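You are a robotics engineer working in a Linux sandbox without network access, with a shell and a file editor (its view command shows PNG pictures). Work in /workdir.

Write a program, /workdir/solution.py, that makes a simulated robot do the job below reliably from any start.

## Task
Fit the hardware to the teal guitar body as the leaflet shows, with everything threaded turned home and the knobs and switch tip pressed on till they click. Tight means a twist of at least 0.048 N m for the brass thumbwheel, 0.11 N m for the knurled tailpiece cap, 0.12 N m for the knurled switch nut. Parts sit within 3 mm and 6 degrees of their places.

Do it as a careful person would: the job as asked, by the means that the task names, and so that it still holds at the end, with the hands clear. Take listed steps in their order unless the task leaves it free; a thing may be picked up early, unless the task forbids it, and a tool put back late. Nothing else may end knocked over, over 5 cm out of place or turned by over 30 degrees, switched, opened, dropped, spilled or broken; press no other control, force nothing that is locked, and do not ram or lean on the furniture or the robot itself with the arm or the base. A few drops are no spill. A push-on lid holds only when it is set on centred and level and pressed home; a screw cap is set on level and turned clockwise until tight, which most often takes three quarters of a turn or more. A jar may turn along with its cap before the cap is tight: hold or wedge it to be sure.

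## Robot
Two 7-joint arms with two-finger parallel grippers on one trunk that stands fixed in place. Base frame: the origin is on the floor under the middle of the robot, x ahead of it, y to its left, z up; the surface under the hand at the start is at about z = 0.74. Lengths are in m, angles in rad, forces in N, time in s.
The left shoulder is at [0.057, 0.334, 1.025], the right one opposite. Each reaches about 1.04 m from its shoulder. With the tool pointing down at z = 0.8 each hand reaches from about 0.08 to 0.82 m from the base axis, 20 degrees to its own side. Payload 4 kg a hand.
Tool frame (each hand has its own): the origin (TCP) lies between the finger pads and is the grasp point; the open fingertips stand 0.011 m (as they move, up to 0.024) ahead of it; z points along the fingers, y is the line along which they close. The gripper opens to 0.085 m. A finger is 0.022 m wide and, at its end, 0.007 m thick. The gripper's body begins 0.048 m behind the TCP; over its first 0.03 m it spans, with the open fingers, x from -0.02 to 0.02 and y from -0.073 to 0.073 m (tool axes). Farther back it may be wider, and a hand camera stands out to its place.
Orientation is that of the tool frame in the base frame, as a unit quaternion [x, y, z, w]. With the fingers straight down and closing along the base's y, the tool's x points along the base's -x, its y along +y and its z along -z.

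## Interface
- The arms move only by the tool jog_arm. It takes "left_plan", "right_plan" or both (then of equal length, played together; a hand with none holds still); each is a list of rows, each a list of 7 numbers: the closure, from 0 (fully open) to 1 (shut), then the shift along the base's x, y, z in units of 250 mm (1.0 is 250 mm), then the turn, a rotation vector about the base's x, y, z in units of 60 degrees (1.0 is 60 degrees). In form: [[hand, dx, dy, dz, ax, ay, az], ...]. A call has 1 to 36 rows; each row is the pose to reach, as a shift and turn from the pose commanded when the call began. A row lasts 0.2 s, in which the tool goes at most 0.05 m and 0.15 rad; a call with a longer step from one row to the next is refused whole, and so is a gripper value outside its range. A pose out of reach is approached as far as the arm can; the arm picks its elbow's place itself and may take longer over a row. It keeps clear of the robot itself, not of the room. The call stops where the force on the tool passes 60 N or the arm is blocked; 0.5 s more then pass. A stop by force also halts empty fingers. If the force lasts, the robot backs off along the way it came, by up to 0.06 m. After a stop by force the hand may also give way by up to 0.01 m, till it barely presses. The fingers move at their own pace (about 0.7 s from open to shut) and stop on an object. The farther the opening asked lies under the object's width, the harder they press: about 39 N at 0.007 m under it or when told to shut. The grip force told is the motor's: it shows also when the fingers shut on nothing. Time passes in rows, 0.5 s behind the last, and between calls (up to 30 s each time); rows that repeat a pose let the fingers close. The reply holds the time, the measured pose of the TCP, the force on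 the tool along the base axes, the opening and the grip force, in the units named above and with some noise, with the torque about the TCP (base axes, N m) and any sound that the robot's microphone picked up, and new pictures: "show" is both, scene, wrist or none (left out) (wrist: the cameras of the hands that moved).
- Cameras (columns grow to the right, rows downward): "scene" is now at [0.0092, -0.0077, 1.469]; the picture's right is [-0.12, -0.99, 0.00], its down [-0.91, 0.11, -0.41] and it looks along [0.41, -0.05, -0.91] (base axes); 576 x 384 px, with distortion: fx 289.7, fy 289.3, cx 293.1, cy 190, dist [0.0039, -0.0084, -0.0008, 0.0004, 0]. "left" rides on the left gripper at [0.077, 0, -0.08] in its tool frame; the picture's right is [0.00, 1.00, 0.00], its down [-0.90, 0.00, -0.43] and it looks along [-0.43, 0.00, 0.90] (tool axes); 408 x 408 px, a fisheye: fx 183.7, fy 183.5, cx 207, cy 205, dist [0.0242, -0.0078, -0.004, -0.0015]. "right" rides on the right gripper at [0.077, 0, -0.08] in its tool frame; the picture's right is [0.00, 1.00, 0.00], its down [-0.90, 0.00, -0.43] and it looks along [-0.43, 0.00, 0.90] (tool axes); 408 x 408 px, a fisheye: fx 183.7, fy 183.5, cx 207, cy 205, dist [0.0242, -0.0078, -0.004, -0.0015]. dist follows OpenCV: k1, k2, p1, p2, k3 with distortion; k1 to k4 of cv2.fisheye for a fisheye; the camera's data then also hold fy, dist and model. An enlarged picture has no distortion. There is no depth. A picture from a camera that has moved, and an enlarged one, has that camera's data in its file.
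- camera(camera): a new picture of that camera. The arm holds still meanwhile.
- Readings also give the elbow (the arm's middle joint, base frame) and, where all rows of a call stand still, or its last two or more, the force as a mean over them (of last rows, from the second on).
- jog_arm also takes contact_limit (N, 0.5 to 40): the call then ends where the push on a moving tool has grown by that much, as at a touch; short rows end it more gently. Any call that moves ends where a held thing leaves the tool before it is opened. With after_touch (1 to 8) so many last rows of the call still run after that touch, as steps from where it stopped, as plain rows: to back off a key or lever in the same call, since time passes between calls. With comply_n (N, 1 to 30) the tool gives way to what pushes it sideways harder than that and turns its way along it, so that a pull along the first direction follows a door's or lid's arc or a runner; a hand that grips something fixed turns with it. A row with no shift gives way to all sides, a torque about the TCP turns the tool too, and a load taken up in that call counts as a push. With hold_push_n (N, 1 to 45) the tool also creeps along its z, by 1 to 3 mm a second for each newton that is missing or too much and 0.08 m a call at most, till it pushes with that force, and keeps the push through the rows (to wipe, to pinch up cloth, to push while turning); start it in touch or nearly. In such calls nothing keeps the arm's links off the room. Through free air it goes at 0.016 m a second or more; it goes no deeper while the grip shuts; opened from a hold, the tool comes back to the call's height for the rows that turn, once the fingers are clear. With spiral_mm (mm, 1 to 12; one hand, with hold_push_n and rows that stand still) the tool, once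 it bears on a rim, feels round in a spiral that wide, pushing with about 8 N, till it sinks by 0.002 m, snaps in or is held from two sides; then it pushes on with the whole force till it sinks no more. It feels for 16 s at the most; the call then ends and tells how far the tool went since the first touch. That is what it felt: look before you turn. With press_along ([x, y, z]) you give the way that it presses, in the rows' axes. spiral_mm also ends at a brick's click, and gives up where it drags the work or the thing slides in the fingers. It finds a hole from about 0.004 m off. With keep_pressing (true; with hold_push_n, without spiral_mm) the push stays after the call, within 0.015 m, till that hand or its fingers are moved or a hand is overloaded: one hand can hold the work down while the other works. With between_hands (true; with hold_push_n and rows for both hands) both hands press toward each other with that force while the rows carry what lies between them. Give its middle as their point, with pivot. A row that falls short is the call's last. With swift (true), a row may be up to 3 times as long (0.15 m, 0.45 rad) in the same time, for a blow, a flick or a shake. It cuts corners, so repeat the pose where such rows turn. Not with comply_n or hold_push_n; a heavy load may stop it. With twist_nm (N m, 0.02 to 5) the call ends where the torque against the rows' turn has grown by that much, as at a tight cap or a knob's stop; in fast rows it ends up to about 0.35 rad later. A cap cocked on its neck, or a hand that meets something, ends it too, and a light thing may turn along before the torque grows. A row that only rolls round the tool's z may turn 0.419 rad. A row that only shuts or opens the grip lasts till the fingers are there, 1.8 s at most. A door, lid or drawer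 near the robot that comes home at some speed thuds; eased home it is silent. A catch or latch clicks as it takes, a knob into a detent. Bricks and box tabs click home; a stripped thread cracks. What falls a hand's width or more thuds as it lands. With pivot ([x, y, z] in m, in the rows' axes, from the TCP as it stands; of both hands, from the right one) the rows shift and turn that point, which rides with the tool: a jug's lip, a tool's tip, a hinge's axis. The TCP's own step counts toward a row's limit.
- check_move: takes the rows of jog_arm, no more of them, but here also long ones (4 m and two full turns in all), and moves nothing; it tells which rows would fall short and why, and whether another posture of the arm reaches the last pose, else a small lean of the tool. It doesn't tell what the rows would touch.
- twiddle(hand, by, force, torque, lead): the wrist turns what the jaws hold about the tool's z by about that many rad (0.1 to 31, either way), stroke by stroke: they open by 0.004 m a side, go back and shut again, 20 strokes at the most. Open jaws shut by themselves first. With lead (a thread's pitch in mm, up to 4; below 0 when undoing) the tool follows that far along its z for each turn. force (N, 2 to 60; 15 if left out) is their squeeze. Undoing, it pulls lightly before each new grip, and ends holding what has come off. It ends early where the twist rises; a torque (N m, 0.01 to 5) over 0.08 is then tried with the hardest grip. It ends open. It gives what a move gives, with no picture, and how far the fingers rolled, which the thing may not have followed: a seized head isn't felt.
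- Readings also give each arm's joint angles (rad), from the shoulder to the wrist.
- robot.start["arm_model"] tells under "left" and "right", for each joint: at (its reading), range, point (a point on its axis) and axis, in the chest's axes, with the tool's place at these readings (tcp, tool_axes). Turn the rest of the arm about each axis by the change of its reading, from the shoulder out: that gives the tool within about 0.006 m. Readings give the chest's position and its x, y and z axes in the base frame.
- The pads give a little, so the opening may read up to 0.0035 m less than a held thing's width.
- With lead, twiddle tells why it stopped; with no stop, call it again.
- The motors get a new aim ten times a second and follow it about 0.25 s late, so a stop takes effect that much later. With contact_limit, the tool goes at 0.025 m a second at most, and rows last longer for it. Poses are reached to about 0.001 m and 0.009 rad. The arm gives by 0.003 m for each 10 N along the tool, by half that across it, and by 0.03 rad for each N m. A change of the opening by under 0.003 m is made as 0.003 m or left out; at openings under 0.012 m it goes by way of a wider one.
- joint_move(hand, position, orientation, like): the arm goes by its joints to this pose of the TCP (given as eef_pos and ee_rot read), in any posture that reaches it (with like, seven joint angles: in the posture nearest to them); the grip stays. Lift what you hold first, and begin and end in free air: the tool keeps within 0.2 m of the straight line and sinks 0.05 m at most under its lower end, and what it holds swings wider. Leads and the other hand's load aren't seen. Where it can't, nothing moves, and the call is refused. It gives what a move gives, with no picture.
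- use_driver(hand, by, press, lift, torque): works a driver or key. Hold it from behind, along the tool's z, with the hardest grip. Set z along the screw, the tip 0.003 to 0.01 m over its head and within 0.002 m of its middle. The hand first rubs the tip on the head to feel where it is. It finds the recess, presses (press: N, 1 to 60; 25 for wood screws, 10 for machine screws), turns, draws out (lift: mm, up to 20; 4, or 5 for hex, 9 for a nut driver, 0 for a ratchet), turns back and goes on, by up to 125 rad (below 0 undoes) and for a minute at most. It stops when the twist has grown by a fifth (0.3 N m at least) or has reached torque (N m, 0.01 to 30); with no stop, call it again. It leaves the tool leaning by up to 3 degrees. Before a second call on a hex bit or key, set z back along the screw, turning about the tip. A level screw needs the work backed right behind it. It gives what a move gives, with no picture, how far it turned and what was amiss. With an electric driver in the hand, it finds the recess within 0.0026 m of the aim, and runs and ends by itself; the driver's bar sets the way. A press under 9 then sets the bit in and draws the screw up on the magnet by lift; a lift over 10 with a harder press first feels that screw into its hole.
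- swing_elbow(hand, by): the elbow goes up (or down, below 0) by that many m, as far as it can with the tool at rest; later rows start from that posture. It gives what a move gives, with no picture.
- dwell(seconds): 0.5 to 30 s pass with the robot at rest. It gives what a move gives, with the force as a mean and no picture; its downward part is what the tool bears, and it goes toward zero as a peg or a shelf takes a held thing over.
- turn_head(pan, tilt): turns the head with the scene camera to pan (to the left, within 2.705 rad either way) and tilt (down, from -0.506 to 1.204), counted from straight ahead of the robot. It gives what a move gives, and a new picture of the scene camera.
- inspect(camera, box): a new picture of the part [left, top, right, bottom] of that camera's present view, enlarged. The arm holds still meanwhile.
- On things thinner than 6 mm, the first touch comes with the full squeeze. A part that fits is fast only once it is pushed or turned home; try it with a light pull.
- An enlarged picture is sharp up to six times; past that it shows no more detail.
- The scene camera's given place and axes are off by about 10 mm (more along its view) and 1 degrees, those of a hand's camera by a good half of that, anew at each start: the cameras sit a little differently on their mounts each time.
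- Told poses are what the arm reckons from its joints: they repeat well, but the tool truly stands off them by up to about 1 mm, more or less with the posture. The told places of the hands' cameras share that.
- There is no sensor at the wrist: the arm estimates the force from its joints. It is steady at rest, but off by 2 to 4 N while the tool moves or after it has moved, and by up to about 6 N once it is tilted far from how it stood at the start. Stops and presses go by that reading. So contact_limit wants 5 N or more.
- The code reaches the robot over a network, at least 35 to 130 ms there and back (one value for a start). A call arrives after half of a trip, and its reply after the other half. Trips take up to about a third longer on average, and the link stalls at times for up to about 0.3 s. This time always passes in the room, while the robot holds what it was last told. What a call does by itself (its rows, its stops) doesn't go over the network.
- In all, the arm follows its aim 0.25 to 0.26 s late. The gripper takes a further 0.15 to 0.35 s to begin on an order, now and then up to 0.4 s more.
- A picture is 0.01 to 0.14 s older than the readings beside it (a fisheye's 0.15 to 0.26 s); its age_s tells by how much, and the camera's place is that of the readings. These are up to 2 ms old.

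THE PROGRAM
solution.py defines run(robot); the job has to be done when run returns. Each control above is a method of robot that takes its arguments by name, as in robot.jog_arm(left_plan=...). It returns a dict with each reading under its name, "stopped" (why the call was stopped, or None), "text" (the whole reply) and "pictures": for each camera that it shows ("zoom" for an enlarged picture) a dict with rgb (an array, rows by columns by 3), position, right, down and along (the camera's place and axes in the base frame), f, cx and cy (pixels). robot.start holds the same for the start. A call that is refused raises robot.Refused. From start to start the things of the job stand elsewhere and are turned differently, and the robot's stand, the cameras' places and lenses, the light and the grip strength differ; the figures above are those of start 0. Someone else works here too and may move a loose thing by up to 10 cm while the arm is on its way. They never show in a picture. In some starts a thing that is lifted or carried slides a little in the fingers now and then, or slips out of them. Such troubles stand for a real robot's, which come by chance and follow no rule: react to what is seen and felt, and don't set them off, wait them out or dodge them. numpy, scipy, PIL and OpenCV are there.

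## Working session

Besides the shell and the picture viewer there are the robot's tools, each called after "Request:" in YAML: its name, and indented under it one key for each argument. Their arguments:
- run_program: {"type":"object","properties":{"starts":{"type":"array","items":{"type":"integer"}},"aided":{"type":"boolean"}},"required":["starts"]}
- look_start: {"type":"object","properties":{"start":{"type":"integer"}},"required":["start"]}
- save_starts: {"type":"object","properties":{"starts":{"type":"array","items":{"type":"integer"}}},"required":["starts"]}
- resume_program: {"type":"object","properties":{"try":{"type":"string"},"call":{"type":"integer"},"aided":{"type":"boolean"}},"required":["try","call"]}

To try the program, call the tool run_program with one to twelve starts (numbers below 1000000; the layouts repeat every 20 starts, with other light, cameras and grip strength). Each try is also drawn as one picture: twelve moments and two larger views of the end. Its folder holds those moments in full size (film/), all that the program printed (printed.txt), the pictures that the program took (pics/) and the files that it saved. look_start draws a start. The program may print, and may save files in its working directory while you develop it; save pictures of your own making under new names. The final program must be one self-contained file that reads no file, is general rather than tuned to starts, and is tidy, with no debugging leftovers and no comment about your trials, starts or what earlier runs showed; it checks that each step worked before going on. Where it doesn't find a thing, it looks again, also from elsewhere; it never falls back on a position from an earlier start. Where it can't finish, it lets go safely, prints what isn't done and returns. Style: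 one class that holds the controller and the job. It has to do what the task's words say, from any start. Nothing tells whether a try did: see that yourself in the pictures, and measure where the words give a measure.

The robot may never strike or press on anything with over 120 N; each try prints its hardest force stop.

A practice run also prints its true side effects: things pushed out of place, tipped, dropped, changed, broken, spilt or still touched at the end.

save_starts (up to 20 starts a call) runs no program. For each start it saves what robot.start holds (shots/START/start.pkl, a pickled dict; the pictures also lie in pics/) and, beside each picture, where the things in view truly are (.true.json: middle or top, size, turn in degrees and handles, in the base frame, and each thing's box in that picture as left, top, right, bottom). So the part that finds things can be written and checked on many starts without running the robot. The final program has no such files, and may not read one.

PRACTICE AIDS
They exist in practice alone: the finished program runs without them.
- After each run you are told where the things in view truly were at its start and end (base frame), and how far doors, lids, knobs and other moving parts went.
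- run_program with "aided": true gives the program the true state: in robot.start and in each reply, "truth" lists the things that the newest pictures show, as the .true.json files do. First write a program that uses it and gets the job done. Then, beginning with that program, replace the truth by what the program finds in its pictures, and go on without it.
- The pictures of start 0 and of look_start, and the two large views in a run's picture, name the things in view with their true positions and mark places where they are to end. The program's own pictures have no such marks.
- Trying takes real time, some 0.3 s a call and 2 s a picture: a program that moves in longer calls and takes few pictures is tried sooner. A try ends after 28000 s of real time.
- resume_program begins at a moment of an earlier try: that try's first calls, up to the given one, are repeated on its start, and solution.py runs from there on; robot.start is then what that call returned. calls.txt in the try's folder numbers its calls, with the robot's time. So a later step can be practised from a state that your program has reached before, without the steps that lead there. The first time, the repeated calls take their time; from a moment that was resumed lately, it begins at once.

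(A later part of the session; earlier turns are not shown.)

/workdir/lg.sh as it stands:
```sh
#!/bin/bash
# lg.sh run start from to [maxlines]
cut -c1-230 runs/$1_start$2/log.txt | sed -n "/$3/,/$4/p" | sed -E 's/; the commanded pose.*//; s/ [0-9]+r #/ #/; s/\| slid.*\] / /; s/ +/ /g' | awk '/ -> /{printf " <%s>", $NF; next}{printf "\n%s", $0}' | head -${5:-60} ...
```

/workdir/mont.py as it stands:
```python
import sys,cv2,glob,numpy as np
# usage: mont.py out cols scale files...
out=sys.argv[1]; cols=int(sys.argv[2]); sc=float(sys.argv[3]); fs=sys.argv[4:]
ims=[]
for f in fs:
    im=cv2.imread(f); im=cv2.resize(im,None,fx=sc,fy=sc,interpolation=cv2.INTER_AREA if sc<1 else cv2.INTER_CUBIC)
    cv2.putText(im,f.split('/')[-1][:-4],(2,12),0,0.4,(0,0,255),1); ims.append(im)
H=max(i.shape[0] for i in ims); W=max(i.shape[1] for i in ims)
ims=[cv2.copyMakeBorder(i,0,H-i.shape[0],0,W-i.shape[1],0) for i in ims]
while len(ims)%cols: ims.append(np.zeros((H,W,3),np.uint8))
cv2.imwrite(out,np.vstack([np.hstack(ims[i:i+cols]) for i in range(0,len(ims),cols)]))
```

```bash
cd /workdir && cat src/find.py src/fit.py
```

```text
# ---------------------------------------------------------------- searching the bench
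#
# A chart lays pictures from several places flat on the bench. An edge at some height falls on the same spot
# from all of them only in the chart's layer for that height.

MARGIN = 60
FREE, LEVEL, STEADY = (4, 4, 4, 0.2, 0.2, 0.1), (4, 4, 1, 3e-4, 3e-4, 0.1), (3, 3, 0.4, 0.003, 0.003, 0.03)


def chart_of(views, low, high, level):
    low, size = np.floor(low) - MARGIN, np.ceil(np.subtract(high, low)).astype(int) + 2 * MARGIN
    x, y = np.meshgrid(*(low[i] + np.arange(2 * size[i], dtype=np.float32) / 2 for i in (0, 1)), indexing="ij")
    ground, stations = np.dstack([x, y, np.full_like(x, level)]), {}
    for view in views:
        M = inverse(view.camera)
        rows, columns = np.nonzero(in_frame(view.lens, project(view.lens, apply(M, ground[::16, ::16]))))
        if not len(rows):
            continue
        part = tuple(slice(max(16 * v.min() - 16, 0), 16 * v.max() + 32) for v in (rows, columns))
        pixels = project(view.lens, apply(M, ground[part]))
        flat, seen = Record(image=sample(view.image, pixels), grain=view.grain), in_frame(view.lens, pixels, 4)
        fields = stations.setdefault(view.stop, (view.camera[:3, 3], np.zeros((8, *size), np.float32)))[1]
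        for k in range(8):
            field = (edge_field(flat, -k * math.pi / 8, 2) * seen)[::2, ::2]
            kept = fields[k, part[0].start // 2:, part[1].start // 2:][:field.shape[0], :field.shape[1]]
            np.maximum(kept, field, out=kept)
    for _, fields in stations.values():
        fields -= 0.6 * np.stack([cv2.GaussianBlur(f, (0, 0), 4) for f in fields])
    return Record(low=low, size=size, level=level, stations=list(stations.values()), layers={})


def layer(chart, z):
    if z not in chart.layers:
        total = np.zeros((8, *chart.size), np.float32)
        for eye, fields in chart.stations:
            scale = (eye[2] - chart.level) / (eye[2] - z)
            x, y = (eye[:2] - chart.low) * (1 - scale)
            for k in range(8):
                total[k] += cv2.warpAffine(fields[k], np.array([[scale, 0, y], [0, scale, x]]), tuple(chart.size[::-1]),
                                           flags=cv2.INTER_LINEAR | cv2.WARP_INVERSE_MAP)
        chart.layers[z] = (total * (120 / len(chart.stations))).astype(np.int8)
    return chart.layers[z]


def match(chart, points, tangents, margin):
    """For each spot of the chart, how well it shows these edges when they are shifted there."""
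    rows, columns = chart.size - 2 * margin
    total = np.zeros((rows, columns), np.int16)
    bins = np.round(np.arctan2(tangents[:, 1], tangents[:, 0]) * 8 / math.pi).astype(int) % 8
    for (i, j), z, k in zip(np.round(points[:, :2]).astype(int) + margin, np.round(points[:, 2] / 2) * 2, bins):
        total += layer(chart, z)[k, i:i + rows, j:j + columns]
    return total * np.float32(1 / (120 * len(points)))


def best_matches(chart, points, tangents, turns, count, apart, margin=np.array([MARGIN, MARGIN])):
    best, which = np.full(chart.size - 2 * margin, -1, np.float32), np.zeros(chart.size - 2 * margin, int)
    for n, M in enumerate(turns):
        score = match(chart, apply(M, points), tangents @ M[:3, :3].T, margin)
        np.putmask(which, score > best, n)
        np.maximum(best, score, out=best)
    found = []
    for _ in range(count):
        i, j = np.unravel_index(best.argmax(), best.shape)
        found.append(shift(*(chart.low + margin + (i, j))) @ turns[which[i, j]])
        cv2.circle(best, (int(j), int(i)), int(apart), -1, -1)
    return found


def middle_of(kind, T):
    return apply(T, (0, 0, kind.height / 2))


def outline_of_solids(solids, T):
    return apply(T, np.vstack([rim_samples(s, k, 3.0)[0] for s in solids if not s.hollow for k in range(len(s.z))]))


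def outline_of(kind, T):
    """Points on a part's outer edges."""
    if not hasattr(kind, "outline"):
        kind.outline = outline_of_solids(kind.solids, np.eye(4))
    return apply(T, kind.outline)


def filling_of(kind, T):
    """Points all through a part."""
    points = lattice(*kind.half, kind.height / 2, min(kind.half[1] / 7, kind.height / 4)) + (0, 0, kind.height / 2)
    return apply(T, points[inside(kind.solids, points, -0.7)][::3])


def tilt_of(T):
    return math.acos(min(1.0, max(-1.0, T[2, 2])))


def resting(kind, tilt, pitch=0):
    """A part tipped about its length and across it, with its middle over the origin and its lowest point at height 0."""
    T = spin(y=math.radians(pitch)) @ spin(x=math.radians(tilt)) @ shift(z=-kind.height / 2)
    return shift(z=-outline_of(kind, T)[:, 2].min()) @ T


def seen_from_above(kind, T, count=56):
    """The nearly level edges that a part shows from above."""
    eye = apply(inverse(T), (0, 0, 2000))
    points, tangents = all_edges(kind.solids, eye, 1.0)
    keep = ~hidden(kind.solids, points, eye, -0.4) & (np.abs(tangents @ T[2, :3]) < 0.6)
    pick = np.unique(np.linspace(0, keep.sum() - 1, count).astype(int))
    return apply(T, points[keep][pick]), tangents[keep][pick] @ T[:3, :3].T


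def attitudes(kind, effort):
    """The tilts and pitches at which to seek a part: as laid out, also as fallen, or leaning on something."""
    if effort < 2:
        return [(tilt, 0) for tilt in (kind.rests if effort else kind.usual)]
    tilts = range(0, 181, 20) if kind.round else range(0, 180 if kind.flips else 360, 30)
    return list(itertools.product(tilts, (0,) if kind.round else (0, 18, -18)))


def candidates(chart, kind, tilt, pitch, floors, count):
    """The likeliest places for a kind of part in one attitude."""
    rest = resting(kind, tilt, pitch)
    points, tangents = seen_from_above(kind, rest)
    span = 180 if not kind.round else 360 if tilt % 180 else 1
    turns = [shift(z=z) @ spin(z=a) for z in floors for a in np.radians(np.arange(0, span, 15 if kind.round else 3))]
    return [T @ rest for T in best_matches(chart, points, tangents, turns, count, max(kind.half[1], 6))]


def showing(views, kind, T):
    """From each place, the view that shows a part best, and another if it is cut off in that."""
    points, ranked = outline_of(kind, T), {}
    for view in views:
        seen = apply(inverse(view.camera), points)
        share, sharpness = in_frame(view.lens, project(view.lens, seen)).mean(), view.lens.fx / max(seen[0, 2], 1)
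        if share > 0.2 and sharpness > 0.7:
            ranked.setdefault(view.stop, []).append((share * sharpness, share, view))
    ranked = [sorted(some, key=lambda entry: -entry[0]) for some in ranked.values()]
    return [entry[2] for some in ranked for entry in some[:1 if some[0][1] > 0.85 else 2]]


def fit_part(kind, T, views, spread=FREE, reaches=(3, 2.2, 1.5, 1, 0.7), others=()):
    """A part's pose fitted to views from where it is roughly known, and how well they bear it out."""
    centre = shift(*middle_of(kind, T))
    link, found = inverse(centre) @ T, {"thing": centre}
    stiffness = np.diag(np.array(spread) ** -2.0)
    if kind.round:
        stiffness[3:, 3:] += 1e6 * np.outer(T[:3, 2], T[:3, 2])
    for some in (reaches[:2], reaches[2:]):
        seen = [sight(view, kind.solids, found["thing"] @ link, ("thing", link), 1.2 if kind.round else 2.5, others)
                for view in views]
        found = adjust(seen, found, {"thing": (centre, stiffness)}, some)
    return found["thing"] @ link, support(seen, found)


def upended(kind, T):
    return T @ shift(z=kind.height) @ spin(x=math.pi)


def other_way_round(kind, T, views):
    """Whether the views show a part's top where T has its foot."""
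    def evidence(start):
        fitted = fit_part(kind, start, views, (1, 1, 1, 0.05, 0.05, 0.05), (1.5, 1, 0.7))[0]
        return (borne_out([sight(view, kind.solids, fitted, step=1.2) for view in views], {"thing": fitted}) - 0.5).sum()

    return not kind.flips and evidence(upended(kind, T)) > evidence(T) + 2


def colour_of(kind, T, views):
    """A part's red, green and blue in the view that shows it with the least glare."""
    points, colours = filling_of(kind, T), [np.full(3, 255.0)]
    for view in views:
        pixels = project(view.lens, apply(inverse(view.camera), points))
        if in_frame(view.lens, pixels).mean() > 0.2:
            colours.append(np.median(sample(view.image, pixels[in_frame(view.lens, pixels)]), axis=0))
    return min(colours, key=sum) + 1


def off_colour(kind, colour):
    """From 0 if a colour suits a kind of part, to 1 if it can't be one."""
    (low, high), value = np.array(TONES[kind.tone]).T, np.array([colour[0] / 250, *(colour[1:] / colour[0])])
    return float(min(np.maximum(np.maximum(low - value, value - high), 0).sum() / 0.15, 1))


def lying_level(kind, T, tilt, floor):
    """The pose nearest to T in which a part rests squarely on a floor."""
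    way = heading(T[:3, 2]) + math.pi / 2 if kind.round and 0 < tilt < 180 else heading(T[:3, 0])
    if not kind.round and tilt % 180 and T[2, 1] < 0:
        way += math.pi
    return shift(*middle_of(kind, T)[:2], floor) @ spin(z=way) @ resting(kind, tilt)


def settle(kind, T, views, floors, others=()):
    """Fits a part from each way in which it may be resting near T: the best pose and its support."""
    tilt = min(kind.rests, key=lambda rest: abs(rest - math.degrees(tilt_of(T))))
    tilts = [rest for rest in kind.rests if rest != TIPPED and (rest == tilt or not kind.round)]
    tries = [(T, FREE)] + [(lying_level(kind, T, rest, floor), LEVEL) for floor in floors for rest in tilts]
    if not kind.round:
        middle = shift(*middle_of(kind, T)[:2], floors[0] + kind.height / 2 + 5)
        flat = inverse(middle) @ lying_level(kind, T, tilt, floors[0] + 5)
        tries += [(middle @ spin(0.15 * math.cos(a), 0.15 * math.sin(a)) @ flat, FREE) for a in np.arange(8) * math.pi / 4]
    fits = [(*fit_part(kind, start, views, spread, others=others), spread is LEVEL) for start, spread in tries]
    return max(fits, key=lambda fit: fit[1] + 0.04 * fit[2] + kind.bonus * (tilt_of(fit[0]) < 0.8))[:2]


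def overlap(a, b):
    """Whether two parts cover some of the same bench."""
    hulls = [cv2.convexHull(np.float32(outline_of(p.kind, p.pose)[:, :2])) for p in (a, b)]
    return cv2.intersectConvexConvex(*hulls)[0] > 0.2 * min(map(cv2.contourArea, hulls))


def floors_for(kind, floors):
    """The heights at which a kind of part may rest: the flat ones come on little stands."""
    return floors + [floors[0] + BOARD_HEIGHT + STAND_HEIGHT] * (kind.height < 7)


def find_parts(chart, views, wanted, floors, possible, effort, least):
    """Picks out the wanted kinds of part in a chart, where it is `possible` for them to be and they fit at `least` so well."""
    pool = []
    for kind in {kind.name: kind for kind in wanted}.values():
        levels = floors_for(kind, floors) + [floors[0] + 4] * (not kind.round)
        heights = np.arange(floors[0], max(floors) + 27, 5.0) if effort == 2 else levels
        for tilt, pitch in attitudes(kind, effort):
            for T in candidates(chart, kind, tilt, pitch, heights, (10 if kind.round else 5) // max(effort, 1)):
                part, near = Record(kind=kind, pose=T, levels=levels, settled=False), showing(views, kind, T)
                if near and off_colour(kind, colour_of(kind, T, near)) < 1:
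                    part.pose, part.support = fit_part(kind, T, near)
                    part.doubt = (0.4 * off_colour(kind, colour_of(kind, part.pose, near))
                                  + 0.04 * (tilt > 0) + 0.12 * (tilt == 180) - kind.bonus * (tilt in kind.usual))
                    pool.append(part)
    found, wanted = [], [kind.name for kind in wanted]
    while pool:
        part = max(pool, key=lambda p: p.support - p.doubt + 0.15 * (not p.settled))
        if not part.settled:
            part.pose, part.support = settle(part.kind, part.pose, showing(views, part.kind, part.pose), part.levels)
            part.settled = True
            continue
        if part.support - part.doubt < least:
            break
        pool = [p for p in pool if p is not part]
        if possible(part.kind, part.pose):
            found.append(part)
            wanted.remove(part.kind.name)
            pool = [p for p in pool if p.kind.name in wanted and not overlap(p, part)]
    return found


def find_board(chart, views, table):
    points, tangents = rim_samples(BOARD[0], 1, 6.0)
    turns = [shift(z=table) @ spin(z=a) for a in np.radians(np.arange(-7, 7.1, 0.7))]
    T = best_matches(chart, points, tangents, turns, 1, 1, np.array([176, 124]))[0]
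    seen = [sight(view, BOARD, T, step=4.0) for view in views]
    found = adjust(seen, {"thing": T}, {"thing": (T, [4, 4, 2, 1e-5, 1e-5, 0.02])}, (2, 1.5, 1, 0.7))
    return found["thing"], support(seen, found)


def fit_ledge(views, ledge, search):
    """Where an edge truly runs on both sides of a spot near it, and how well the views bear that out."""
    points = np.array([(0, side * y, 0) for side in (1, -1) for y in np.arange(16.0, 30.0)])
    tangents = np.tile((0.0, 1.0, 0.0), (len(points), 1))
    seen = [Record(view=view, points=points, tangents=tangents, chain=[inverse(view.camera), "ledge"]) for view in views]
    turns = [spin(z=a) for a in np.radians(np.arange(-12, 13, 3))]
    start = best_move(seen, {"ledge": ledge}, "ledge", turns, lattice(search, 0, 0, 1.0), 0.8)
    found = adjust(seen, {"ledge": start}, {"ledge": (start, [3, 1e-3, 0.3, 1e-5, 1e-5, 0.1])}, (2, 1.5, 1, 0.7))
    return found["ledge"], support(seen, found)


def prism(points, berth=0.0):
    return cv2.convexHull(np.float32(points[:, :2]))[:, 0], points[:, 2].max(), berth


def find_leaflet(view, body, table):
    """The wedge that the leaflet stands on, as a flight of prisms."""
    T = shift(body[0, 3] + 215, body[1, 3], table)
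    seen = [sight(view, LEAFLET, T @ LEAFLET_LEAN, ("stand", LEAFLET_LEAN), 8.0)]
    turns = [spin(z=a) for a in np.radians(np.arange(-18, 18.1, 1))]
    T = best_move(seen, {"stand": T}, "stand", turns, lattice(80, 120, 0, 4.0), 3.0)
    T = adjust(seen, {"stand": T}, {"stand": (T, [5, 5, 2, 1e-4, 1e-4, 0.03])}, (6, 4, 3, 2))["stand"]
    return [prism(apply(T, [(x, y, z + 24) for x in (0.577 * z, 180) for y in (-211, 211)]), 5.0) for z in range(0, 265, 24)]


def find_rag(views, low, high, table):
    """The outline of the red rag, if the views show it within a rectangle."""
    x, y = np.meshgrid(np.arange(low[0], high[0], 4.0), np.arange(low[1], high[1], 4.0), indexing="ij")
    ground, red = np.dstack([x, y, np.full(x.shape, table + 10)]), np.zeros(x.shape, bool)
    for view in views:
        pixels = project(view.lens, apply(inverse(view.camera), ground))
        r, g, b = (sample(view.image, pixels) + 3).transpose(2, 0, 1)
        red |= (r > 1.6 * g) & (g < 1.35 * b) & in_frame(view.lens, pixels)
    red = cv2.morphologyEx(np.uint8(red), cv2.MORPH_OPEN, np.ones((6, 6), np.uint8)) > 0
    return [prism(ground[red] + UP * RAG_HEIGHT)] if red.any() else []


# ---------------------------------------------------------------- fitting models to pictures
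#
# A sighting holds a view, edge samples of a model, and the chain of poses that carries the samples into the
# camera's frame. A link of the chain is a fixed pose or the name of one that is sought.

def chained(chain, sought):
    T = np.eye(4)
    for link in chain:
        T = T @ (sought[link] if isinstance(link, str) else link)
    return T


def behind_boxes(boxes, eye, points):
    ray = points - eye
    ray = np.where(np.abs(ray) < 1e-9, 1e-9, ray)[:, None]
    a, b = (boxes[:, 0] - eye) / ray, (boxes[:, 1] - eye) / ray
    enter, leave = np.minimum(a, b).max(axis=2), np.maximum(a, b).min(axis=2)
    return ((enter < leave) & (enter < 0.995) & (leave > 0)).any(axis=1)


def sight(view, solids, T, chain=("thing",), step=1.5, others=()):
    """The edges of solids at pose T that this view can show, as a sighting of the poses in `chain`."""
    eye = apply(inverse(T), view.camera[:3, 3])
    points, tangents = all_edges(solids, eye, step)
    keep = in_frame(view.lens, project(view.lens, apply(inverse(view.camera) @ T, points)), -30)
    points, tangents = points[keep], tangents[keep]
    keep = ~hidden(solids, points, eye)
    for other, at in others:
        M = inverse(at) @ T
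        keep &= ~hidden(other, apply(M, points), apply(M, eye), margin=0.3)
    M = inverse(view.tool) @ T
    keep &= ~behind_boxes(gripper_boxes(view.width), apply(M, eye), apply(M, points))
    return Record(view=view, points=points[keep], tangents=tangents[keep], chain=[inverse(view.camera), *chain])


def image_edges(view, M, points, tangents):
    """The samples in the camera's frame, their pixels, the edges' normals there, and which of them can be used."""
    seen = apply(M, points)
    pixels = project(view.lens, seen)
    run = project(view.lens, seen + 0.1 * tangents @ M[:3, :3].T) - pixels
    length = np.linalg.norm(run, axis=1)
    usable = in_frame(view.lens, pixels, 4) & (seen[:, 2] > 20)
    usable &= length > 0.03 * view.lens.fx / np.linalg.norm(seen, axis=1)
    return seen, pixels, run[:, ::-1] * (1, -1) / np.maximum(length, 1e-9)[:, None], usable


def edge_terms(sighting, M, reach):
    """For each usable sample: where it is, how its pixel follows it, how far off its edge lies, and a weight."""
    view = sighting.view
    seen, pixels, normals, usable = image_edges(view, M, sighting.points, sighting.tangents)
    if usable.sum() < 3:
        return None
    seen, pixels, normals = seen[usable], pixels[usable], normals[usable]
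    slope = np.column_stack([((project(view.lens, seen + d) - pixels) * normals).sum(axis=1) / 0.01 for d in 0.01 * np.eye(3)])
    scale = np.linalg.norm(slope, axis=1)
    span = np.maximum(reach * scale, 1.5)
    strength, offset = edge_strength(view, pixels, normals, int(min(np.median(span), 40)) + 1)
    best = np.arange(len(seen)), (strength ** 2 * np.exp(-0.5 * (offset / (0.6 * span[:, None])) ** 2)).argmax(axis=1)
    miss, strength = offset[best], strength[best]
    return Record(seen=seen, slope=slope, miss=miss, usable=usable,
                  weight=strength ** 2 / (1 + (miss / (0.35 * span)) ** 2) ** 2,
                  support=np.minimum(1.25 * strength, 1) * np.exp(-0.5 * (miss / np.maximum(0.4 * scale, 1.0)) ** 2))


def adjust(sightings, sought, priors, reaches):
    """Moves the sought poses till the models' edges lie on those in the pictures, looking less far each round.

    `priors` gives for each of them a pose and its spread along and about that pose's own axes.
    """
    sought = dict(sought)
    column = {name: slice(6 * i, 6 * i + 6) for i, name in enumerate(priors)}
    for reach in reaches:
        A, b = np.zeros((6 * len(priors),) * 2), np.zeros(6 * len(priors))
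        for name, (centre, spread) in priors.items():
            stiffness = np.diag(1 / np.square(spread)) if np.ndim(spread) == 1 else spread
            A[column[name], column[name]] += stiffness
            b[column[name]] += stiffness @ twist_of(inverse(sought[name]) @ centre)
        for s in sightings:
            terms = edge_terms(s, chained(s.chain, sought), reach)
            if terms is None:
                continue
            J = np.zeros((len(terms.miss), len(b)))
            for i, link in enumerate(s.chain):
                if isinstance(link, str) and link in column:
                    M = chained(s.chain[:i + 1], sought)
                    slope = terms.slope @ M[:3, :3]
                    J[:, column[link]] = np.c_[slope, np.cross(apply(inverse(M), terms.seen), slope)]
            weight = terms.weight / max(1.0, reach ** 2)
            A += J.T @ (J * weight[:, None])
            b += J.T @ (weight * terms.miss)
        step = np.linalg.solve(A, b)
        for name in priors:
            sought[name] = sought[name] @ pose(step[column[name]][:3], step[column[name]][3:])
    return sought


def borne_out(sightings, sought):
    """How well (0 to 1) the pictures bear out each sample of the models' edges."""
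    terms = [edge_terms(s, chained(s.chain, sought), 0.6) for s in sightings]
    return np.concatenate([np.zeros(0)] + [t.support for t in terms if t is not None])


def support(sightings, sought):
    """The share of the models' edges that the pictures bear out."""
    samples = borne_out(sightings, sought)
    return float(samples.sum() / max(len(samples), 20))


def edge_field(view, angle, tolerance):
    """How strongly each pixel has an edge with its normal at `angle` within `tolerance` pixels."""
    if not hasattr(view, "field"):
        gx, gy = (cv2.Sobel(view.image, cv2.CV_32F, *d) / 8 for d in ((1, 0), (0, 1)))
        c, s = (cv2.GaussianBlur(v.sum(axis=2), (0, 0), 1.0) for v in (gx * gx - gy * gy, 2 * gx * gy))
        power = np.hypot(c, s) + 1e-6
        level = np.sqrt(power)
        ridge = level > 0.8 * cv2.dilate(level, np.ones((3, 3), np.uint8))
        clear = np.maximum(level - 0.8 * view.grain - 0.5, 0) * ridge
        view.field = c / power, s / power, clear / (clear + 1.5 + view.grain)
    c, s, clear = view.field
    field = clear * np.clip(2.2 * (c * math.cos(2 * angle) + s * math.sin(2 * angle)) - 1.0, 0, 1)
    size = 2 * max(int(round(tolerance)), 1) + 1
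    field = cv2.dilate(field.astype(np.float32), cv2.getStructuringElement(cv2.MORPH_ELLIPSE, (size, size)))
    return cv2.blur(field, (size // 2 * 2 - 1,) * 2)


def best_move(sightings, sought, name, turns, shifts, tolerance):
    """Tries every turn with every shift on one sought pose, in its own axes, and gives the best."""
    scores = np.zeros((len(turns), len(shifts)))
    for s in sightings:
        distance = np.linalg.norm(apply(chained(s.chain, sought), s.points), axis=1).mean() if len(s.points) else 1e9
        fields = np.stack([edge_field(s.view, k * math.pi / 8, tolerance * s.view.lens.fx / distance) for k in range(8)])
        lead = chained(s.chain[:[isinstance(link, str) and link == name for link in s.chain].index(True) + 1], sought)
        for i, turn in enumerate(turns):
            M = chained(s.chain, {**sought, name: sought[name] @ turn})
            seen, _, normals, _ = image_edges(s.view, M, s.points, s.tangents)
            bins = np.round(np.arctan2(normals[:, 1], normals[:, 0]) * 8 / math.pi).astype(int) % 8
            pixels = project(s.view.lens, (seen + (shifts @ lead[:3, :3].T)[:, None]).astype(np.float32))
            u, v = np.clip(np.round(pixels), 0, np.array(s.view.lens.size) - 1).astype(int).transpose(2, 0, 1)
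            scores[i] += (fields[bins, v, u] * in_frame(s.view.lens, pixels)).sum(axis=1)
    i, j = np.unravel_index(scores.argmax(), scores.shape)
    return sought[name] @ shift(*shifts[j]) @ turns[i]


def lattice(x, y, z, step):
    axes = [step * np.arange(-int(n / step), int(n / step) + 1) for n in (x, y, z)]
    return np.stack(np.meshgrid(*axes), axis=-1).reshape(-1, 3)
```

```bash
cd /workdir && cat exp11.py; cat seed.py; cat stats.py; ls runs | tail -20
```

```text
# (seat, [where to drop it instead of inserting])
PLANS={0:[(13,[('board',-100,60),('body',90,-30),('table',20,-230)])],
       1:[(13,[('table',-60,-200),('body',-70,-20),('board',20,80)])],
       3:[(0,[]),(1,[]),(2,[]),(3,[]),(4,[]),(5,[]),(13,[('body',66,-50),('body',0,-57),('body',0,-135)])],
       5:[(13,[('table',60,-185),('body',0,190),('body',100,100)])],
       6:[(13,[]),(14,[('flip',),('body',0,-135)]),(19,[('body',10,-125),('table',0,-175)])],
       2:[(19,[]),(8,[]),(10,[]),(11,[])],
       7:[(12,[]),(8,[]),(10,[]),(11,[])],
       4:[(6,[('flip',)]),(10,[]),(11,[])],
       9:[(10,[]),(11,[]),(7,[('flip',)])],
       16:[(10,[]),(11,[]),(12,[('table',100,190)])],
       15:[(17,[]),(18,[]),(19,[('table',-80,-170),('body',60,60)])],
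       12:[(13,[('table',-120,-240),('body',-110,-100),('board',-130,-30)])]}
DROPS=[]
_insert=GuitarJob.insert
def insert(j,hand,seat,entry):
    if not DROPS: return _insert(j,hand,seat,entry)
    d=DROPS.pop(0); p=j.held[hand]; j.note('INJECT',d)
    if d[0]=='flip':
        p.in_hand,p.sided=righted(p.kind,p.in_hand),True
        def tumble():
            if p.pose is None and j.held[hand] is None: j.search(hand,p)
            if j.held[hand] is None: j.pick(hand,p)
            j.set_down(hand); j.take_turn(hand); j.locate(p,j.views_round(hand,outline_of(p.kind,p.pose),0,14),9)
        j.note('FLIPPED',j.persist(hand,tumble,lambda:p.pose is not None and tilt_of(p.pose)<0.1,6)); p.sided=False
        raise Setback('injected flip')
    spot={'board':apply(j.boards[hand],(*d[1:],8)),'body':apply(j.body,(*d[1:],0)),'table':j.body[:3,3]+(*d[1:],-44)}[d[0]]
    goal=within_reach(hand,j.raised(hand,shift(*(spot-middle_of(p.kind,j.aim[hand]@p.in_hand)))@j.aim[hand],6,2),10)
    j.carry(hand,goal); j.open_to(hand,p.span+8)
    j.robot.jog_arm(**{hand+'_plan':[[j.closure[hand],0,0,0,0,0,0]]})
    raise Setback('injected drop')
GuitarJob.insert=insert
def run(robot):
    j=seeded(robot); j.park('right'); j.park('left')
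    for item,drops in PLANS[j.s]:
        seat=j.seats[item]; h=seat.kind.hand; DROPS[:]=drops
        j.note('=====',seat.kind.name,item,drops)
        ok=j.persist(h,lambda:j.fit(h,seat),lambda:seat.done,6+4*len(drops))
        print(seat.kind.name,ok)
        if not ok: j.persist(h,lambda:j.recover(h),lambda:True,1)
    for hand in sorted(j.working): j.park(hand)
# seed.py starts... -> /tmp/seed.py with calibration + found parts for dev experiments
import sys,pickle,glob,base64,zlib,numpy as np
out={}
for s in map(int,sys.argv[1:]):
    d=pickle.load(open(sorted(glob.glob(f'/workdir/runs/0[01]?_start{s}/survey.pkl'))[-1],'rb'))
    st=pickle.load(open(f'/workdir/shots/{s}/start.pkl','rb'))
    R=pickle.load(open(f'/workdir/found/{s}.pkl','rb'))
    out[s]=dict(key=list(st['left_eef_pos'])+list(st['right_eef_pos']),correction={h:v.tolist() for h,v in d['correction'].items()},body=d['body'].tolist(),table=float(d['body'][2,3]-44),
        boards={h:R[h][0].tolist() for h in R},parts=[(p[0],p[1].round(5).tolist()) for h in R for p in R[h][1]])
open('/tmp/seed.py','w').write('SEED='+repr(out)+'''
def seeded(robot,s=None):
    j=GuitarJob(robot); key=np.r_[robot.start['left_eef_pos'],robot.start['right_eef_pos']]
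    if s is None: s=min(SEED,key=lambda s:norm(key-SEED[s]['key']))
    d=SEED[s]; j.s=s; j.correction={h:np.array(v) for h,v in d['correction'].items()}; j.body=np.array(d['body']); j.table=d['table']
    j.boards={h:placed(np.array(b),(b[0][3],b[1][3],j.table)) for h,b in d['boards'].items()}
    def clean(T):
        T=np.array(T); u,_,vt=np.linalg.svd(T[:3,:3]); T[:3,:3]=u@vt; return T
    for n,T in d['parts']: next(p for p in j.parts if p.kind.name==n and p.pose is None).pose=clean(T)
    j.fixtures=[prism(j.body[:3,3]+np.array([(x,y,z+24-44) for x in (190+z*0.577,380) for y in (-220,220)]),5.0) for z in range(0,265,24)]
    return j
''')
import sys,re,glob,collections,numpy as np
D=collections.defaultdict(lambda:collections.defaultdict(list))
for f in sorted(glob.glob(f'/workdir/runs/{sys.argv[1]}_start*/log.txt')):
    k=None
    for l in open(f):
        if m:=re.search(r'===== (.*) (\d+)',l): k=m[1]
        if not k: continue
        for key,pat in dict(exam=r'examined.*fit ([-\d.]+)',hover=r'hover .*? fit ([-\d.]+)',held=r'in hand.*\] ([\d.]+) \|',target=r'target.*fit ([\d.]+)',chk=r'checked \[.*fit ([\d.]+)',mis=r'checked \[.*\] ([\d.]+) fit',
            foot=r'lowered 0 foot ([-\d.]+)',circ=r'lowered ([1-9][\d.]*) foot',top=r'touched top ([-\d.]+)',clickz=r'pressed ([-\d.]+) .*\] 1 ',roll=r'fingers rolled: ([\d.]+)').items():
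            if m:=re.search(pat,l): D[k][key].append(float(m[1]))
for k,d in D.items():
    print(k+':','; '.join(f"{key} n{len(v)} {np.min(v):.2f}/{np.percentile(v,15):.2f}/{np.median(v):.2f}/{np.max(v):.2f}" for key,v in d.items() if key in sys.argv[2:] or len(sys.argv)==2))
019_start6
020_start0
020_start1
020_start3
021_start0
021_start12
021_start5
022_start0
022_start1
022_start12
022_start15
022_start16
022_start2
022_start3
022_start4
022_start5
022_start6
022_start7
022_start9
023_start2
```

```bash
cd /workdir && ./lg.sh 022 16 "=====" "XXXX" 90
```

```text
[12s #4] ===== tailpiece cap 10 []
[18s #10] target [-0.7 -1.28 -0.71] -0.08 fit 0.89 <000_target>
[25s #16] examined tailpiece cap [497.61 438.13 754.04] [ 0.09 -0.2 0.4 ] tilt 0.00 fit 0.78 colour 0.00 <001_examine>
[29s #19] hover [0.11 0.15 0.09] fit 0.85 yaw, tip 0.00 [-0. -0. 0.] cost 0.02 (25.7, 15.7) True depth 11.80 <002_hover>
[32s #21] gripped 15.90 30.60 short -0.12 [ 0.46 -0.1 0.01 0.2 -0.03 0.12]
[37s #25] in hand [-0.07 0.01 0.14] [-0.06 0.05 -0. ] 0.92 0.93 w 15.90 <003_held>
[37s #25] target [0.01 0.01 0.13] -0.03 fit 0.90 <004_target>
[38s #26] over entry [ 0.06 -0.13 -5.59 -0.2 -0. 0.14] yaw -0.53
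[40s #27] lowered 0 foot 22.39 wanted 22.70 [ 0.22 -0.13] [-1.2, 1.5, -0.1] 15.90
[57s #33] strokes None [-0.52 -0.72 -0.48] 0.33 [-1.6, 0.5, 1.3]
[68s #34] strokes None [-0.12 -0.52 0.32] 0.36 [-1.3, 0.2, -1.8]
[80s #35] strokes None [-0.32 1.08 -0.48] 0.41 [1.3, 1.2, -1.0]
[91s #36] strokes None [-0.12 0.48 0.82] 0.31 [0.4, -0.9, -1.1]
[102s #37] strokes None [-0.02 0.18 0.22] 0.31 [1.1, 1.3, -1.8]
[115s #38] twiddle ['fingers rolled: 0.192', 'strokes: 2', 'stopped: the twist at the wrist rose to the torque asked for']
[115s #38] twiddled [-1.12 1.28 0.02] 24.40
[127s #39] twiddle ['fingers rolled: 0.035', 'strokes: 2', 'stopped: the twist at the wrist rose to the torque asked for']
[127s #39] twiddled [-1.22 1.28 0.12] 24.40
[131s #43] checked [-0.32 0.67 -0.31] 0.27 fit 0.46 colour 1.00 <005_check>
[137s #49] checked again [ -0.42 0.22 0.33 -0. 0. -29.85] 0.19 fit 0.89 0.86 <006_recheck>
[137s #49] ===== tailpiece cap 11 []
[149s #55] examined tailpiece cap [552.11 371.34 746.27] [-0.29 0.03 0.05] tilt 90.00 fit 0.85 colour 0.00 <007_examine>
[163s #58] nudged [-1.7, 7.0, 0.3] 18
[176s #70] body refound [566.38 121.27 782.44 0. 0. 0. ] 0.78 <008_body>
[176s #70] SETBACK there was no room for the fingers at the tailpiece cap 
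[189s #78] examined tailpiece cap [551.93 371.5 746.26] [-0.18 0.17 -0. ] tilt 90.00 fit 0.80 colour 0.00 <009_examine>
[193s #81] hover [ 0.2 -0.59 0.95] fit 0.98 yaw, tip -1.65 [ 0. 0. -0.] cost 22.45 (25.7, 15.7) False depth 12.70 <010_hover>
[193s #81] SETBACK the tailpiece cap lies the other way round 
[206s #90] examined tailpiece cap [552.11 371.54 746.52] [-0.02 0.63 -0.7 ] tilt 90.00 fit 0.82 colour 0.00 <011_examine>
[217s #94] hover [0.01 0.8 0.9 ] fit 0.77 yaw, tip 1.50 [ 0. 0.42 -0. ] cost 31.03 (25.7, 15.7) False depth 14.70 <012_hover>
[217s #94] SETBACK the tailpiece cap lies the other way round 
[233s #104] examined tailpiece cap [551.89 371.47 745.99] [-0.23 -0.87 -1.43] tilt 90.00 fit 0.79 colour 0.00 <013_examine>
[237s #107] hover [-0.01 -0.57 1.39] fit 0.97 yaw, tip -1.66 [ 0. 0. -0.] cost 22.45 (25.7, 15.7) False depth 12.70 <014_hover>
[240s #109] gripped 15.90 30.70 short -0.16 [-0.57 0.03 -0. -0.07 0.38 0.17]
[241s #110] setting down tailpiece cap lean 68.18 tilt 22.20 fall 0.00 yaw, tip -1.57 [ 0. -1.19 -0. ] [560.5 456.16 770.27] cost 1.45
[246s #112] touched down 1.12 [-0.764, 1.417, -0.19, 0.888, -0.661, 1.709, 2.442] 15.90 [-1.4, 3.7, 2.6]
[258s #116] unwound [-0.784, 1.429, -0.185, 0.81, -0.649, 1.768, 2.414] [0.511, 0.227, 0.59, 1.656, -0.134, 1.3, 0.463]
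[264s #122] target [-0.46 -0.19 0.23] -0.02 fit 0.91 <015_target>
[270s #128] examined tailpiece cap [560.86 442.88 753.99] [ 0.31 3.8 -0.2 ] tilt 0.00 fit 0.80 colour 0.00 <016_examine>
[274s #131] hover [-0.07 0.51 -0.01] fit 0.13 yaw, tip 0.00 [ 0. 0. -0.] cost 0.03 (25.7, 15.7) True depth 11.80 <017_hover>
[274s #131] SETBACK the tailpiece cap has moved 
[285s #142] found tailpiece cap [576.02 517.35 753.91] tilt 0.00 fit 0.80 effort 1 <018_search>
[293s #148] target [-0.02 0.11 0.7 ] 0.02 fit 0.91 <019_target>
[300s #154] examined tailpiece cap [575.8 517.08 754.92] [-0.22 -0.27 1.01] tilt 0.00 fit 0.85 colour 0.00 <020_examine>
[304s #157] hover [ 0.41 0.15 -0.29] fit 0.92 yaw, tip -0.00 [-0. 0. -0.] cost 0.01 (25.7, 15.7) True depth 11.80 <021_hover>
[307s #159] gripped 15.50 30.70 short -0.15 [-0.7 -0.1 -0.07 -0.05 0.06 -0.13]
[313s #163] in hand [ 0.3 -0.08 0.12] [0.04 0.22 0. ] 0.91 0.92 w 15.50 <022_held>
[313s #163] target [-0.04 -0.14 -0.35] 0.07 fit 0.90 <023_target>
[314s #164] over entry [ 0.13 -0.11 -5.52 0.07 0.27 0.1 ] yaw -0.52
[316s #165] lowered 0 foot 22.32 wanted 22.70 [-0.12 0.33] [0.5, 0.9, 0.3] 15.50
[332s #171] strokes None [ 0.25 -0.58 0.21] 0.25 [-0.9, 1.7, -0.4]
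[343s #172] strokes None [-0.65 -0.08 0.21] 0.19 [-0.9, 0.9, -1.6]
[354s #173] strokes None [0.15 0.32 0.61] 0.30 [-0.7, 0.3, -1.7]
[365s #174] strokes None [ 0.15 -0.58 0.21] 0.18 [-0.2, 1.6, -2.0]
[375s #175] strokes None [-0.15 0.32 1.21] 0.27 [-1.3, 1.3, 0.9]
[391s #176] twiddle ['fingers rolled: 0.977', 'strokes: 2', 'stopped: the twist at the wrist rose to the torque asked for']
[391s #176] twiddled [-0.15 0.42 -0.49] 24.40
[402s #177] twiddle ['fingers rolled: 0.035', 'strokes: 2', 'stopped: the twist at the wrist rose to the torque asked for']
[402s #177] twiddled [-0.05 0.32 -0.59] 24.80
[406s #181] checked [0.14 0.31 0.28] 0.15 fit 0.89 colour 0.00 <024_check>
[406s #181] ===== jack plate 12 [('table', 100, 190)]
[412s #187] target [0.13 0.25 0.11] 0.01 fit 0.98 <025_target>
[418s #193] examined jack plate [640.6 414.16 759.88] [-0.05 0.12 0.78] tilt 0.00 fit 0.85 colour 0.00 <026_examine>
[421s #196] hover [-0.38 0.14 -0.18] fit 0.88 yaw, tip -0.26 [-0. -0. -0.] cost 1.53 (42, 32) True depth 8.40 <027_hover>
[425s #198] gripped 31.40 31.50 short -0.37 [-0.43 0.12 0.07 -0.08 0.13 0.06]
[429s #202] in hand [-0.13 0. -0.13] [0.07 0.03 0. ] 0.85 0.84 w 31.40 <028_held>
[429s #202] target [-0.03 -0.04 -0.04] 0.01 fit 0.98 <029_target>
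[429s #202] INJECT ('table', 100, 190)
[433s #203] SETBACK injected drop 
[446s #215] found jack plate [663.43 305.33 795.69] tilt 0.00 fit 0.66 effort 1 <030_search>
[454s #221] target [-0.21 -0.19 -0.41] 0.12 fit 0.95 <031_target>
[460s #227] examined jack plate [663.37 305.19 796.22] [-0.06 -0.14 0.53] tilt 0.00 fit 0.87 colour 0.00 <032_examine>
[463s #230] hover [-0.12 0.3 -0.17] fit 0.89 yaw, tip -0.26 [ 0. -0. 0.] cost 1.53 (42, 32) True depth 8.40 <033_hover>
[466s #232] gripped 31.80 31.10 short -0.87 [-0.03 0.31 0.58 0.02 0.32 -0.06]
[471s #236] in hand [0.51 0.01 0.2 ] [-0.11 0.03 0. ] 0.85 0.85 w 31.80 <034_held>
[471s #236] target [-0. 0.05 0.1 ] 0.05 fit 0.95 <035_target>
[472s #237] over entry [ 0.33 -0.2 -18.78 0.03 -0.21 0.23] yaw -0.51
[475s #238] lowered 0 foot -17.14 wanted -16.02 [0.08 0.02] [-1.2, 1.7, 1.4] 31.80
[480s #243] checked [ 0.41 -0.08 0.03] 0.14 fit 0.96 colour 0.00 <036_check>
```

```bash
cd /workdir && python3 mont.py /tmp/m.png 3 1.0 runs/022_start16/010_hover.jpg runs/022_start16/012_hover.jpg runs/022_start16/014_hover.jpg && cat offl.py mock0.py
```

```text
import sys,pickle,glob,time,subprocess
subprocess.run("cd /workdir; cat src/core.py src/shapes.py src/fit.py $(for f in find motion see grasp job; do [ -f src/$f.py ] && echo src/$f.py; done) devtail.py > /tmp/lib_%d.py"%__import__('os').getpid(),shell=True)
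exec(compile(open('/tmp/lib_%d.py'%__import__('os').getpid()).read().replace("open('log.txt', 'w')","__import__('sys').stdout"),'/tmp/lib_%d.py'%__import__('os').getpid(),'exec'))
exec(open('/tmp/seed.py').read())
np.set_printoptions(precision=2,suppress=True,linewidth=170)
cv2.setNumThreads(1)
def unpack(d,corr=None):
    v=Record(**d); v.lens=Record(**v.lens)
    if v.rgb.ndim<3: v.rgb=cv2.imdecode(v.rgb,1)
    v.image,v.grain=prepare(v.rgb)
    if not hasattr(v,'stop'): v.stop=tuple(np.round(v.told[:3,3]/7))
    if corr is not None: v.camera=v.told@inverse(corr[v.hand])
    return v
def robot_of(s): return Record(start=pickle.load(open(f'/workdir/shots/{s%20}/start.pkl','rb')))
def job_of(s): return seeded(robot_of(s),s)
def load(s):
    d=pickle.load(open(sorted(glob.glob(f'/workdir/runs/0[01]?_start{s}/survey.pkl'))[-1],'rb'))
    return job_of(s),{k:[unpack(v,d['correction']) for v in x] for k,x in d['views'].items()}
def shown(run,name):
    d=pickle.load(open(sorted(glob.glob(f'/workdir/runs/{run}*/{name}*.pkl'))[0],'rb'))
    return restore(GuitarJob(robot_of(0)),d['job']),[unpack(v) for v in d['views']],d['poses']
def draw(v,items,scale=2,col=(255,0,255)):
    im=cv2.resize(v.rgb[:,:,::-1],None,fx=scale,fy=scale,interpolation=cv2.INTER_CUBIC)
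    for sol,T in items:
        M=inverse(v.camera)@T; eye=inverse(M)[:3,3]
        P,_=all_edges(sol,eye,1.5); P=P[~hidden(sol,P,eye)]
        for u in project(v.lens,apply(M,P)):
            u=(u+0.5)*scale-0.5
            if abs(u).max()<1e4: cv2.circle(im,(int(u[0]*8),int(u[1]*8)),5,col,-1,cv2.LINE_AA,3)
    return im
def tile(ims,cols,out='/tmp/o.png'):
    H=max(i.shape[0] for i in ims); W=max(i.shape[1] for i in ims)
    ims=[cv2.copyMakeBorder(i,0,H-i.shape[0],0,W-i.shape[1],0) for i in ims]
    while len(ims)%cols: ims.append(np.zeros((H,W,3),np.uint8))
    cv2.imwrite(out,np.vstack([np.hstack(ims[i:i+cols]) for i in range(0,len(ims),cols)]))
def ortho(views,low,high,z,ppm=1.5,items=(),prisms=()):
    x,y=np.meshgrid(np.arange(high[0],low[0],-1/ppm),np.arange(high[1],low[1],-1/ppm),indexing='ij')
    G=np.dstack([x,y,np.full_like(x,z)]); out=np.zeros(x.shape+(3,),np.uint8)
    for v in sorted(views,key=lambda v:v.lens.fx):
        px=project(v.lens,apply(inverse(v.camera),G)); ok=in_frame(v.lens,px)
        out[ok]=sample(v.rgb,px)[ok][:,::-1]
    eye=views[0].camera[:3,3]
    for name,sol,T in items:
        e=apply(inverse(T),eye); P,_=all_edges(sol,e,2.0); P=apply(T,P[~hidden(sol,P,e)])
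        Q=eye+(P-eye)*((z-eye[2])/(P[:,2:]-eye[2]))
        U=np.c_[(high[1]-Q[:,1])*ppm,(high[0]-Q[:,0])*ppm]
        for u in U: cv2.circle(out,(int(u[0]*8),int(u[1]*8)),4,(255,0,255),-1,cv2.LINE_AA,3)
        if len(U): cv2.putText(out,name,(int(U[:,0].min()),int(U[:,1].min())-2),0,0.38,(0,0,160),1,cv2.LINE_AA)
    for o,top,_ in prisms: cv2.polylines(out,[np.int32(np.c_[(high[1]-o[:,1])*ppm,(high[0]-o[:,0])*ppm])],True,(0,200,0),1)
    return out
TRUTH=pickle.load(open('/workdir/truth.pkl','rb'))
RECT={'left':((-185,200),(315,510)),'right':((-185,-545),(315,-215))}
KINDS=[PAD,SILVER,BLACK,RING,WHEEL,BRIDGE,BAR,CAP,JACK,WASHER,NUT,AMBER,VOLUME,TIP]
# smoke test: kinematics only, perception stubbed; usage mock0.py [-v] starts
import sys,os,pickle,numpy as np,time as _t
os.makedirs('/tmp/mock',exist_ok=True); os.chdir('/tmp/mock')
G={'__name__':'sol'}; exec(compile(open('/workdir/solution.py').read(),'/workdir/solution.py','exec'),G); exec(open('/tmp/seed.py').read(),G); globals().update({k:v for k,v in G.items() if not k.startswith('__')})
cv2.setNumThreads(1)
G['support']=lambda *a:0.9; G['settle']=lambda k,T,*a,**o:(T,0.9); G['fit_part']=lambda k,T,*a,**o:(T,0.9); G['adjust']=lambda s,f,*a:f; G['best_move']=lambda s,f,n,*a:f[n]
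G['other_way_round']=lambda *a:False; G['fit_ledge']=lambda v,l,s:(l,0.9)
G['off_colour']=lambda *a:0; G['colour_of']=lambda *a:0
G['sight']=lambda v,*a,**o:Record(view=v,points=np.zeros((1,3)),tangents=np.zeros((1,3)),chain=[])
G['prepare']=lambda rgb:(None,1)
GuitarJob.show=lambda *a:None
def search(j,hand,part): raise Setback('search '+part.kind.name)
GuitarJob.search=search; GuitarJob.refind_body=lambda *a:None
class Robot:
    class Refused(Exception): pass
    def __init__(s,n):
        s.start=pickle.load(open(f'/workdir/shots/{n}/start.pkl','rb')); s.t=0; s.w={h:85. for h in HANDS}; s.T={}; s.q={h:s.start[h+'_joint angles'][6] for h in HANDS}; s.n=0; s.pics=0; s.warn=set(); s.span=0
        for h in HANDS:
            s.T[h]=shift(*(1000*np.array(s.start[h+'_eef_pos']))); s.T[h][:3,:3]=Rotation.from_quat(s.start[h+'_ee_rot']).as_matrix()
    def reply(s,stopped=None,text='',**k):
        s.n+=1; r=dict(time=s.t,stopped=stopped,text='chest axes\n'+text,pictures={},**k)
        for h in HANDS:
            r.update({h+'_eef_pos':s.T[h][:3,3]/1000,h+'_ee_rot':Rotation.from_matrix(s.T[h][:3,:3]).as_quat(),h+'_width':s.w[h]/1000,h+'_ft_force':[0,0,0],h+'_torque':[0,0,0],h+'_grasp_force':30,h+'_joint angles':[0]*6+[s.q[h]]})
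        return r
    def jog_arm(s,left_plan=None,right_plan=None,**o):
        caller=[f.name for f in __import__('traceback').extract_stack()]
        for h,p in (('left',left_plan),('right',right_plan)):
            if not p: continue
            assert len(p)<=36; T0=s.T[h]
            for r in p:
                T=placed(pose(turn=np.array(r[4:])*math.pi/3)@T0,T0[:3,3]+250*np.array(r[1:4]))
                assert norm(T[:3,3]-s.T[h][:3,3])<=50 and norm(turn_of(T@inverse(s.T[h])))<=(0.419 if 'screw' in caller else 0.15) and 0<=r[0]<=1,('row',r,caller)
                s.q[h]+=-SIDE[h]*(wrap(split_yaw(T)[0]-split_yaw(s.T[h])[0])-wrap(easy_yaw(h,T[:3,3])-easy_yaw(h,s.T[h][:3,3])))
                s.T[h]=T; s.w[h]=85*(1-r[0]); s.t+=0.2
                where=(h,[c for c in caller if c in('pick','set_down','line_up','view_seat','insert','screw','press','check','park','calibrate')][-1:],s.seat)
                if abs(s.q[h])>3.0: s.warn.add(f'q7 {where}')
                if norm(to_wrist(h,T))>733: s.warn.add(f'reach {where}')
                if 'move' in caller and 'insert' not in caller and 'back_off' not in caller and caller[-5]!='pick' and CHECK:
                    room=s.j.headroom([apply(T,s.j.bulk(h))],[1]).min()
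                    if room<1: s.warn.add(f'room {where}')
            if 'pick' in caller and 'grip' in caller: s.span=s.j.lastspan
            if 'let_go' in caller: s.span=0
            s.w[h]=max(s.w[h],s.span-.3 if s.span else 0)
            if 'feel' in caller and ('insert' in caller or 'press' in caller):
                s.T[h]=shift(z=4.5 if 'press' in caller or s.seat in (6,7,14) else 2)@s.T[h]; s.t+=.7; return s.reply('contact')
        s.t+=0.7; return s.reply(text='heard: snap' if 'press' in caller else '')
    def joint_move(s,hand,position,orientation,like):
        s.T[hand]=shift(*(1000*np.array(position))); s.T[hand][:3,:3]=Rotation.from_quat(orientation).as_matrix(); s.q[hand]=0; s.t+=8; return s.reply()
    def dwell(s,seconds): s.t+=seconds; return s.reply()
    def twiddle(s,**k): s.t+=10; return s.reply('twist')
    def pic(s,h):
        C=s.T[h]@CAMERA_MOUNT; s.pics+=1
        return dict(rgb=np.zeros((408,408,3),np.uint8),position=C[:3,3]/1000,right=C[:3,0],down=C[:3,1],along=C[:3,2],f=400,cx=204,cy=204)
    def camera(s,camera): r=s.reply(); r['pictures'][camera]=s.pic(camera); return r
    def inspect(s,camera,box): r=s.reply(); r['pictures']['zoom']=s.pic(camera); return r
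_pg=GuitarJob.plan_grasp
def pg(j,*a):
    t=_t.time(); g=_pg(j,*a); j.robot.tp=max(j.robot.tp,_t.time()-t); j.lastspan=g.widths[1] if g else 0; return g
GuitarJob.plan_grasp=pg
_fit=GuitarJob.fit
def fit(j,hand,seat): j.robot.seat=j.seats.index(seat); return _fit(j,hand,seat)
GuitarJob.fit=fit; GuitarJob.get_ready=lambda *a:None
CHECK='-c' in sys.argv
for n in [a for a in sys.argv[1:] if a[0]!='-']:
    G['LOG']=open(f'log{n}.txt','w'); t=_t.time()
    R=Robot(int(n)); R.seat=-1; R.tp=0; j=R.j=seeded(R,int(n)); j.work(); j.finish(); print('START',n,'calls',R.n,'pics',R.pics,'sim %.0f'%R.t,'cpu %.0f plan %.1f'%(_t.time()-t,R.tp),sorted(R.warn),flush=True)
```

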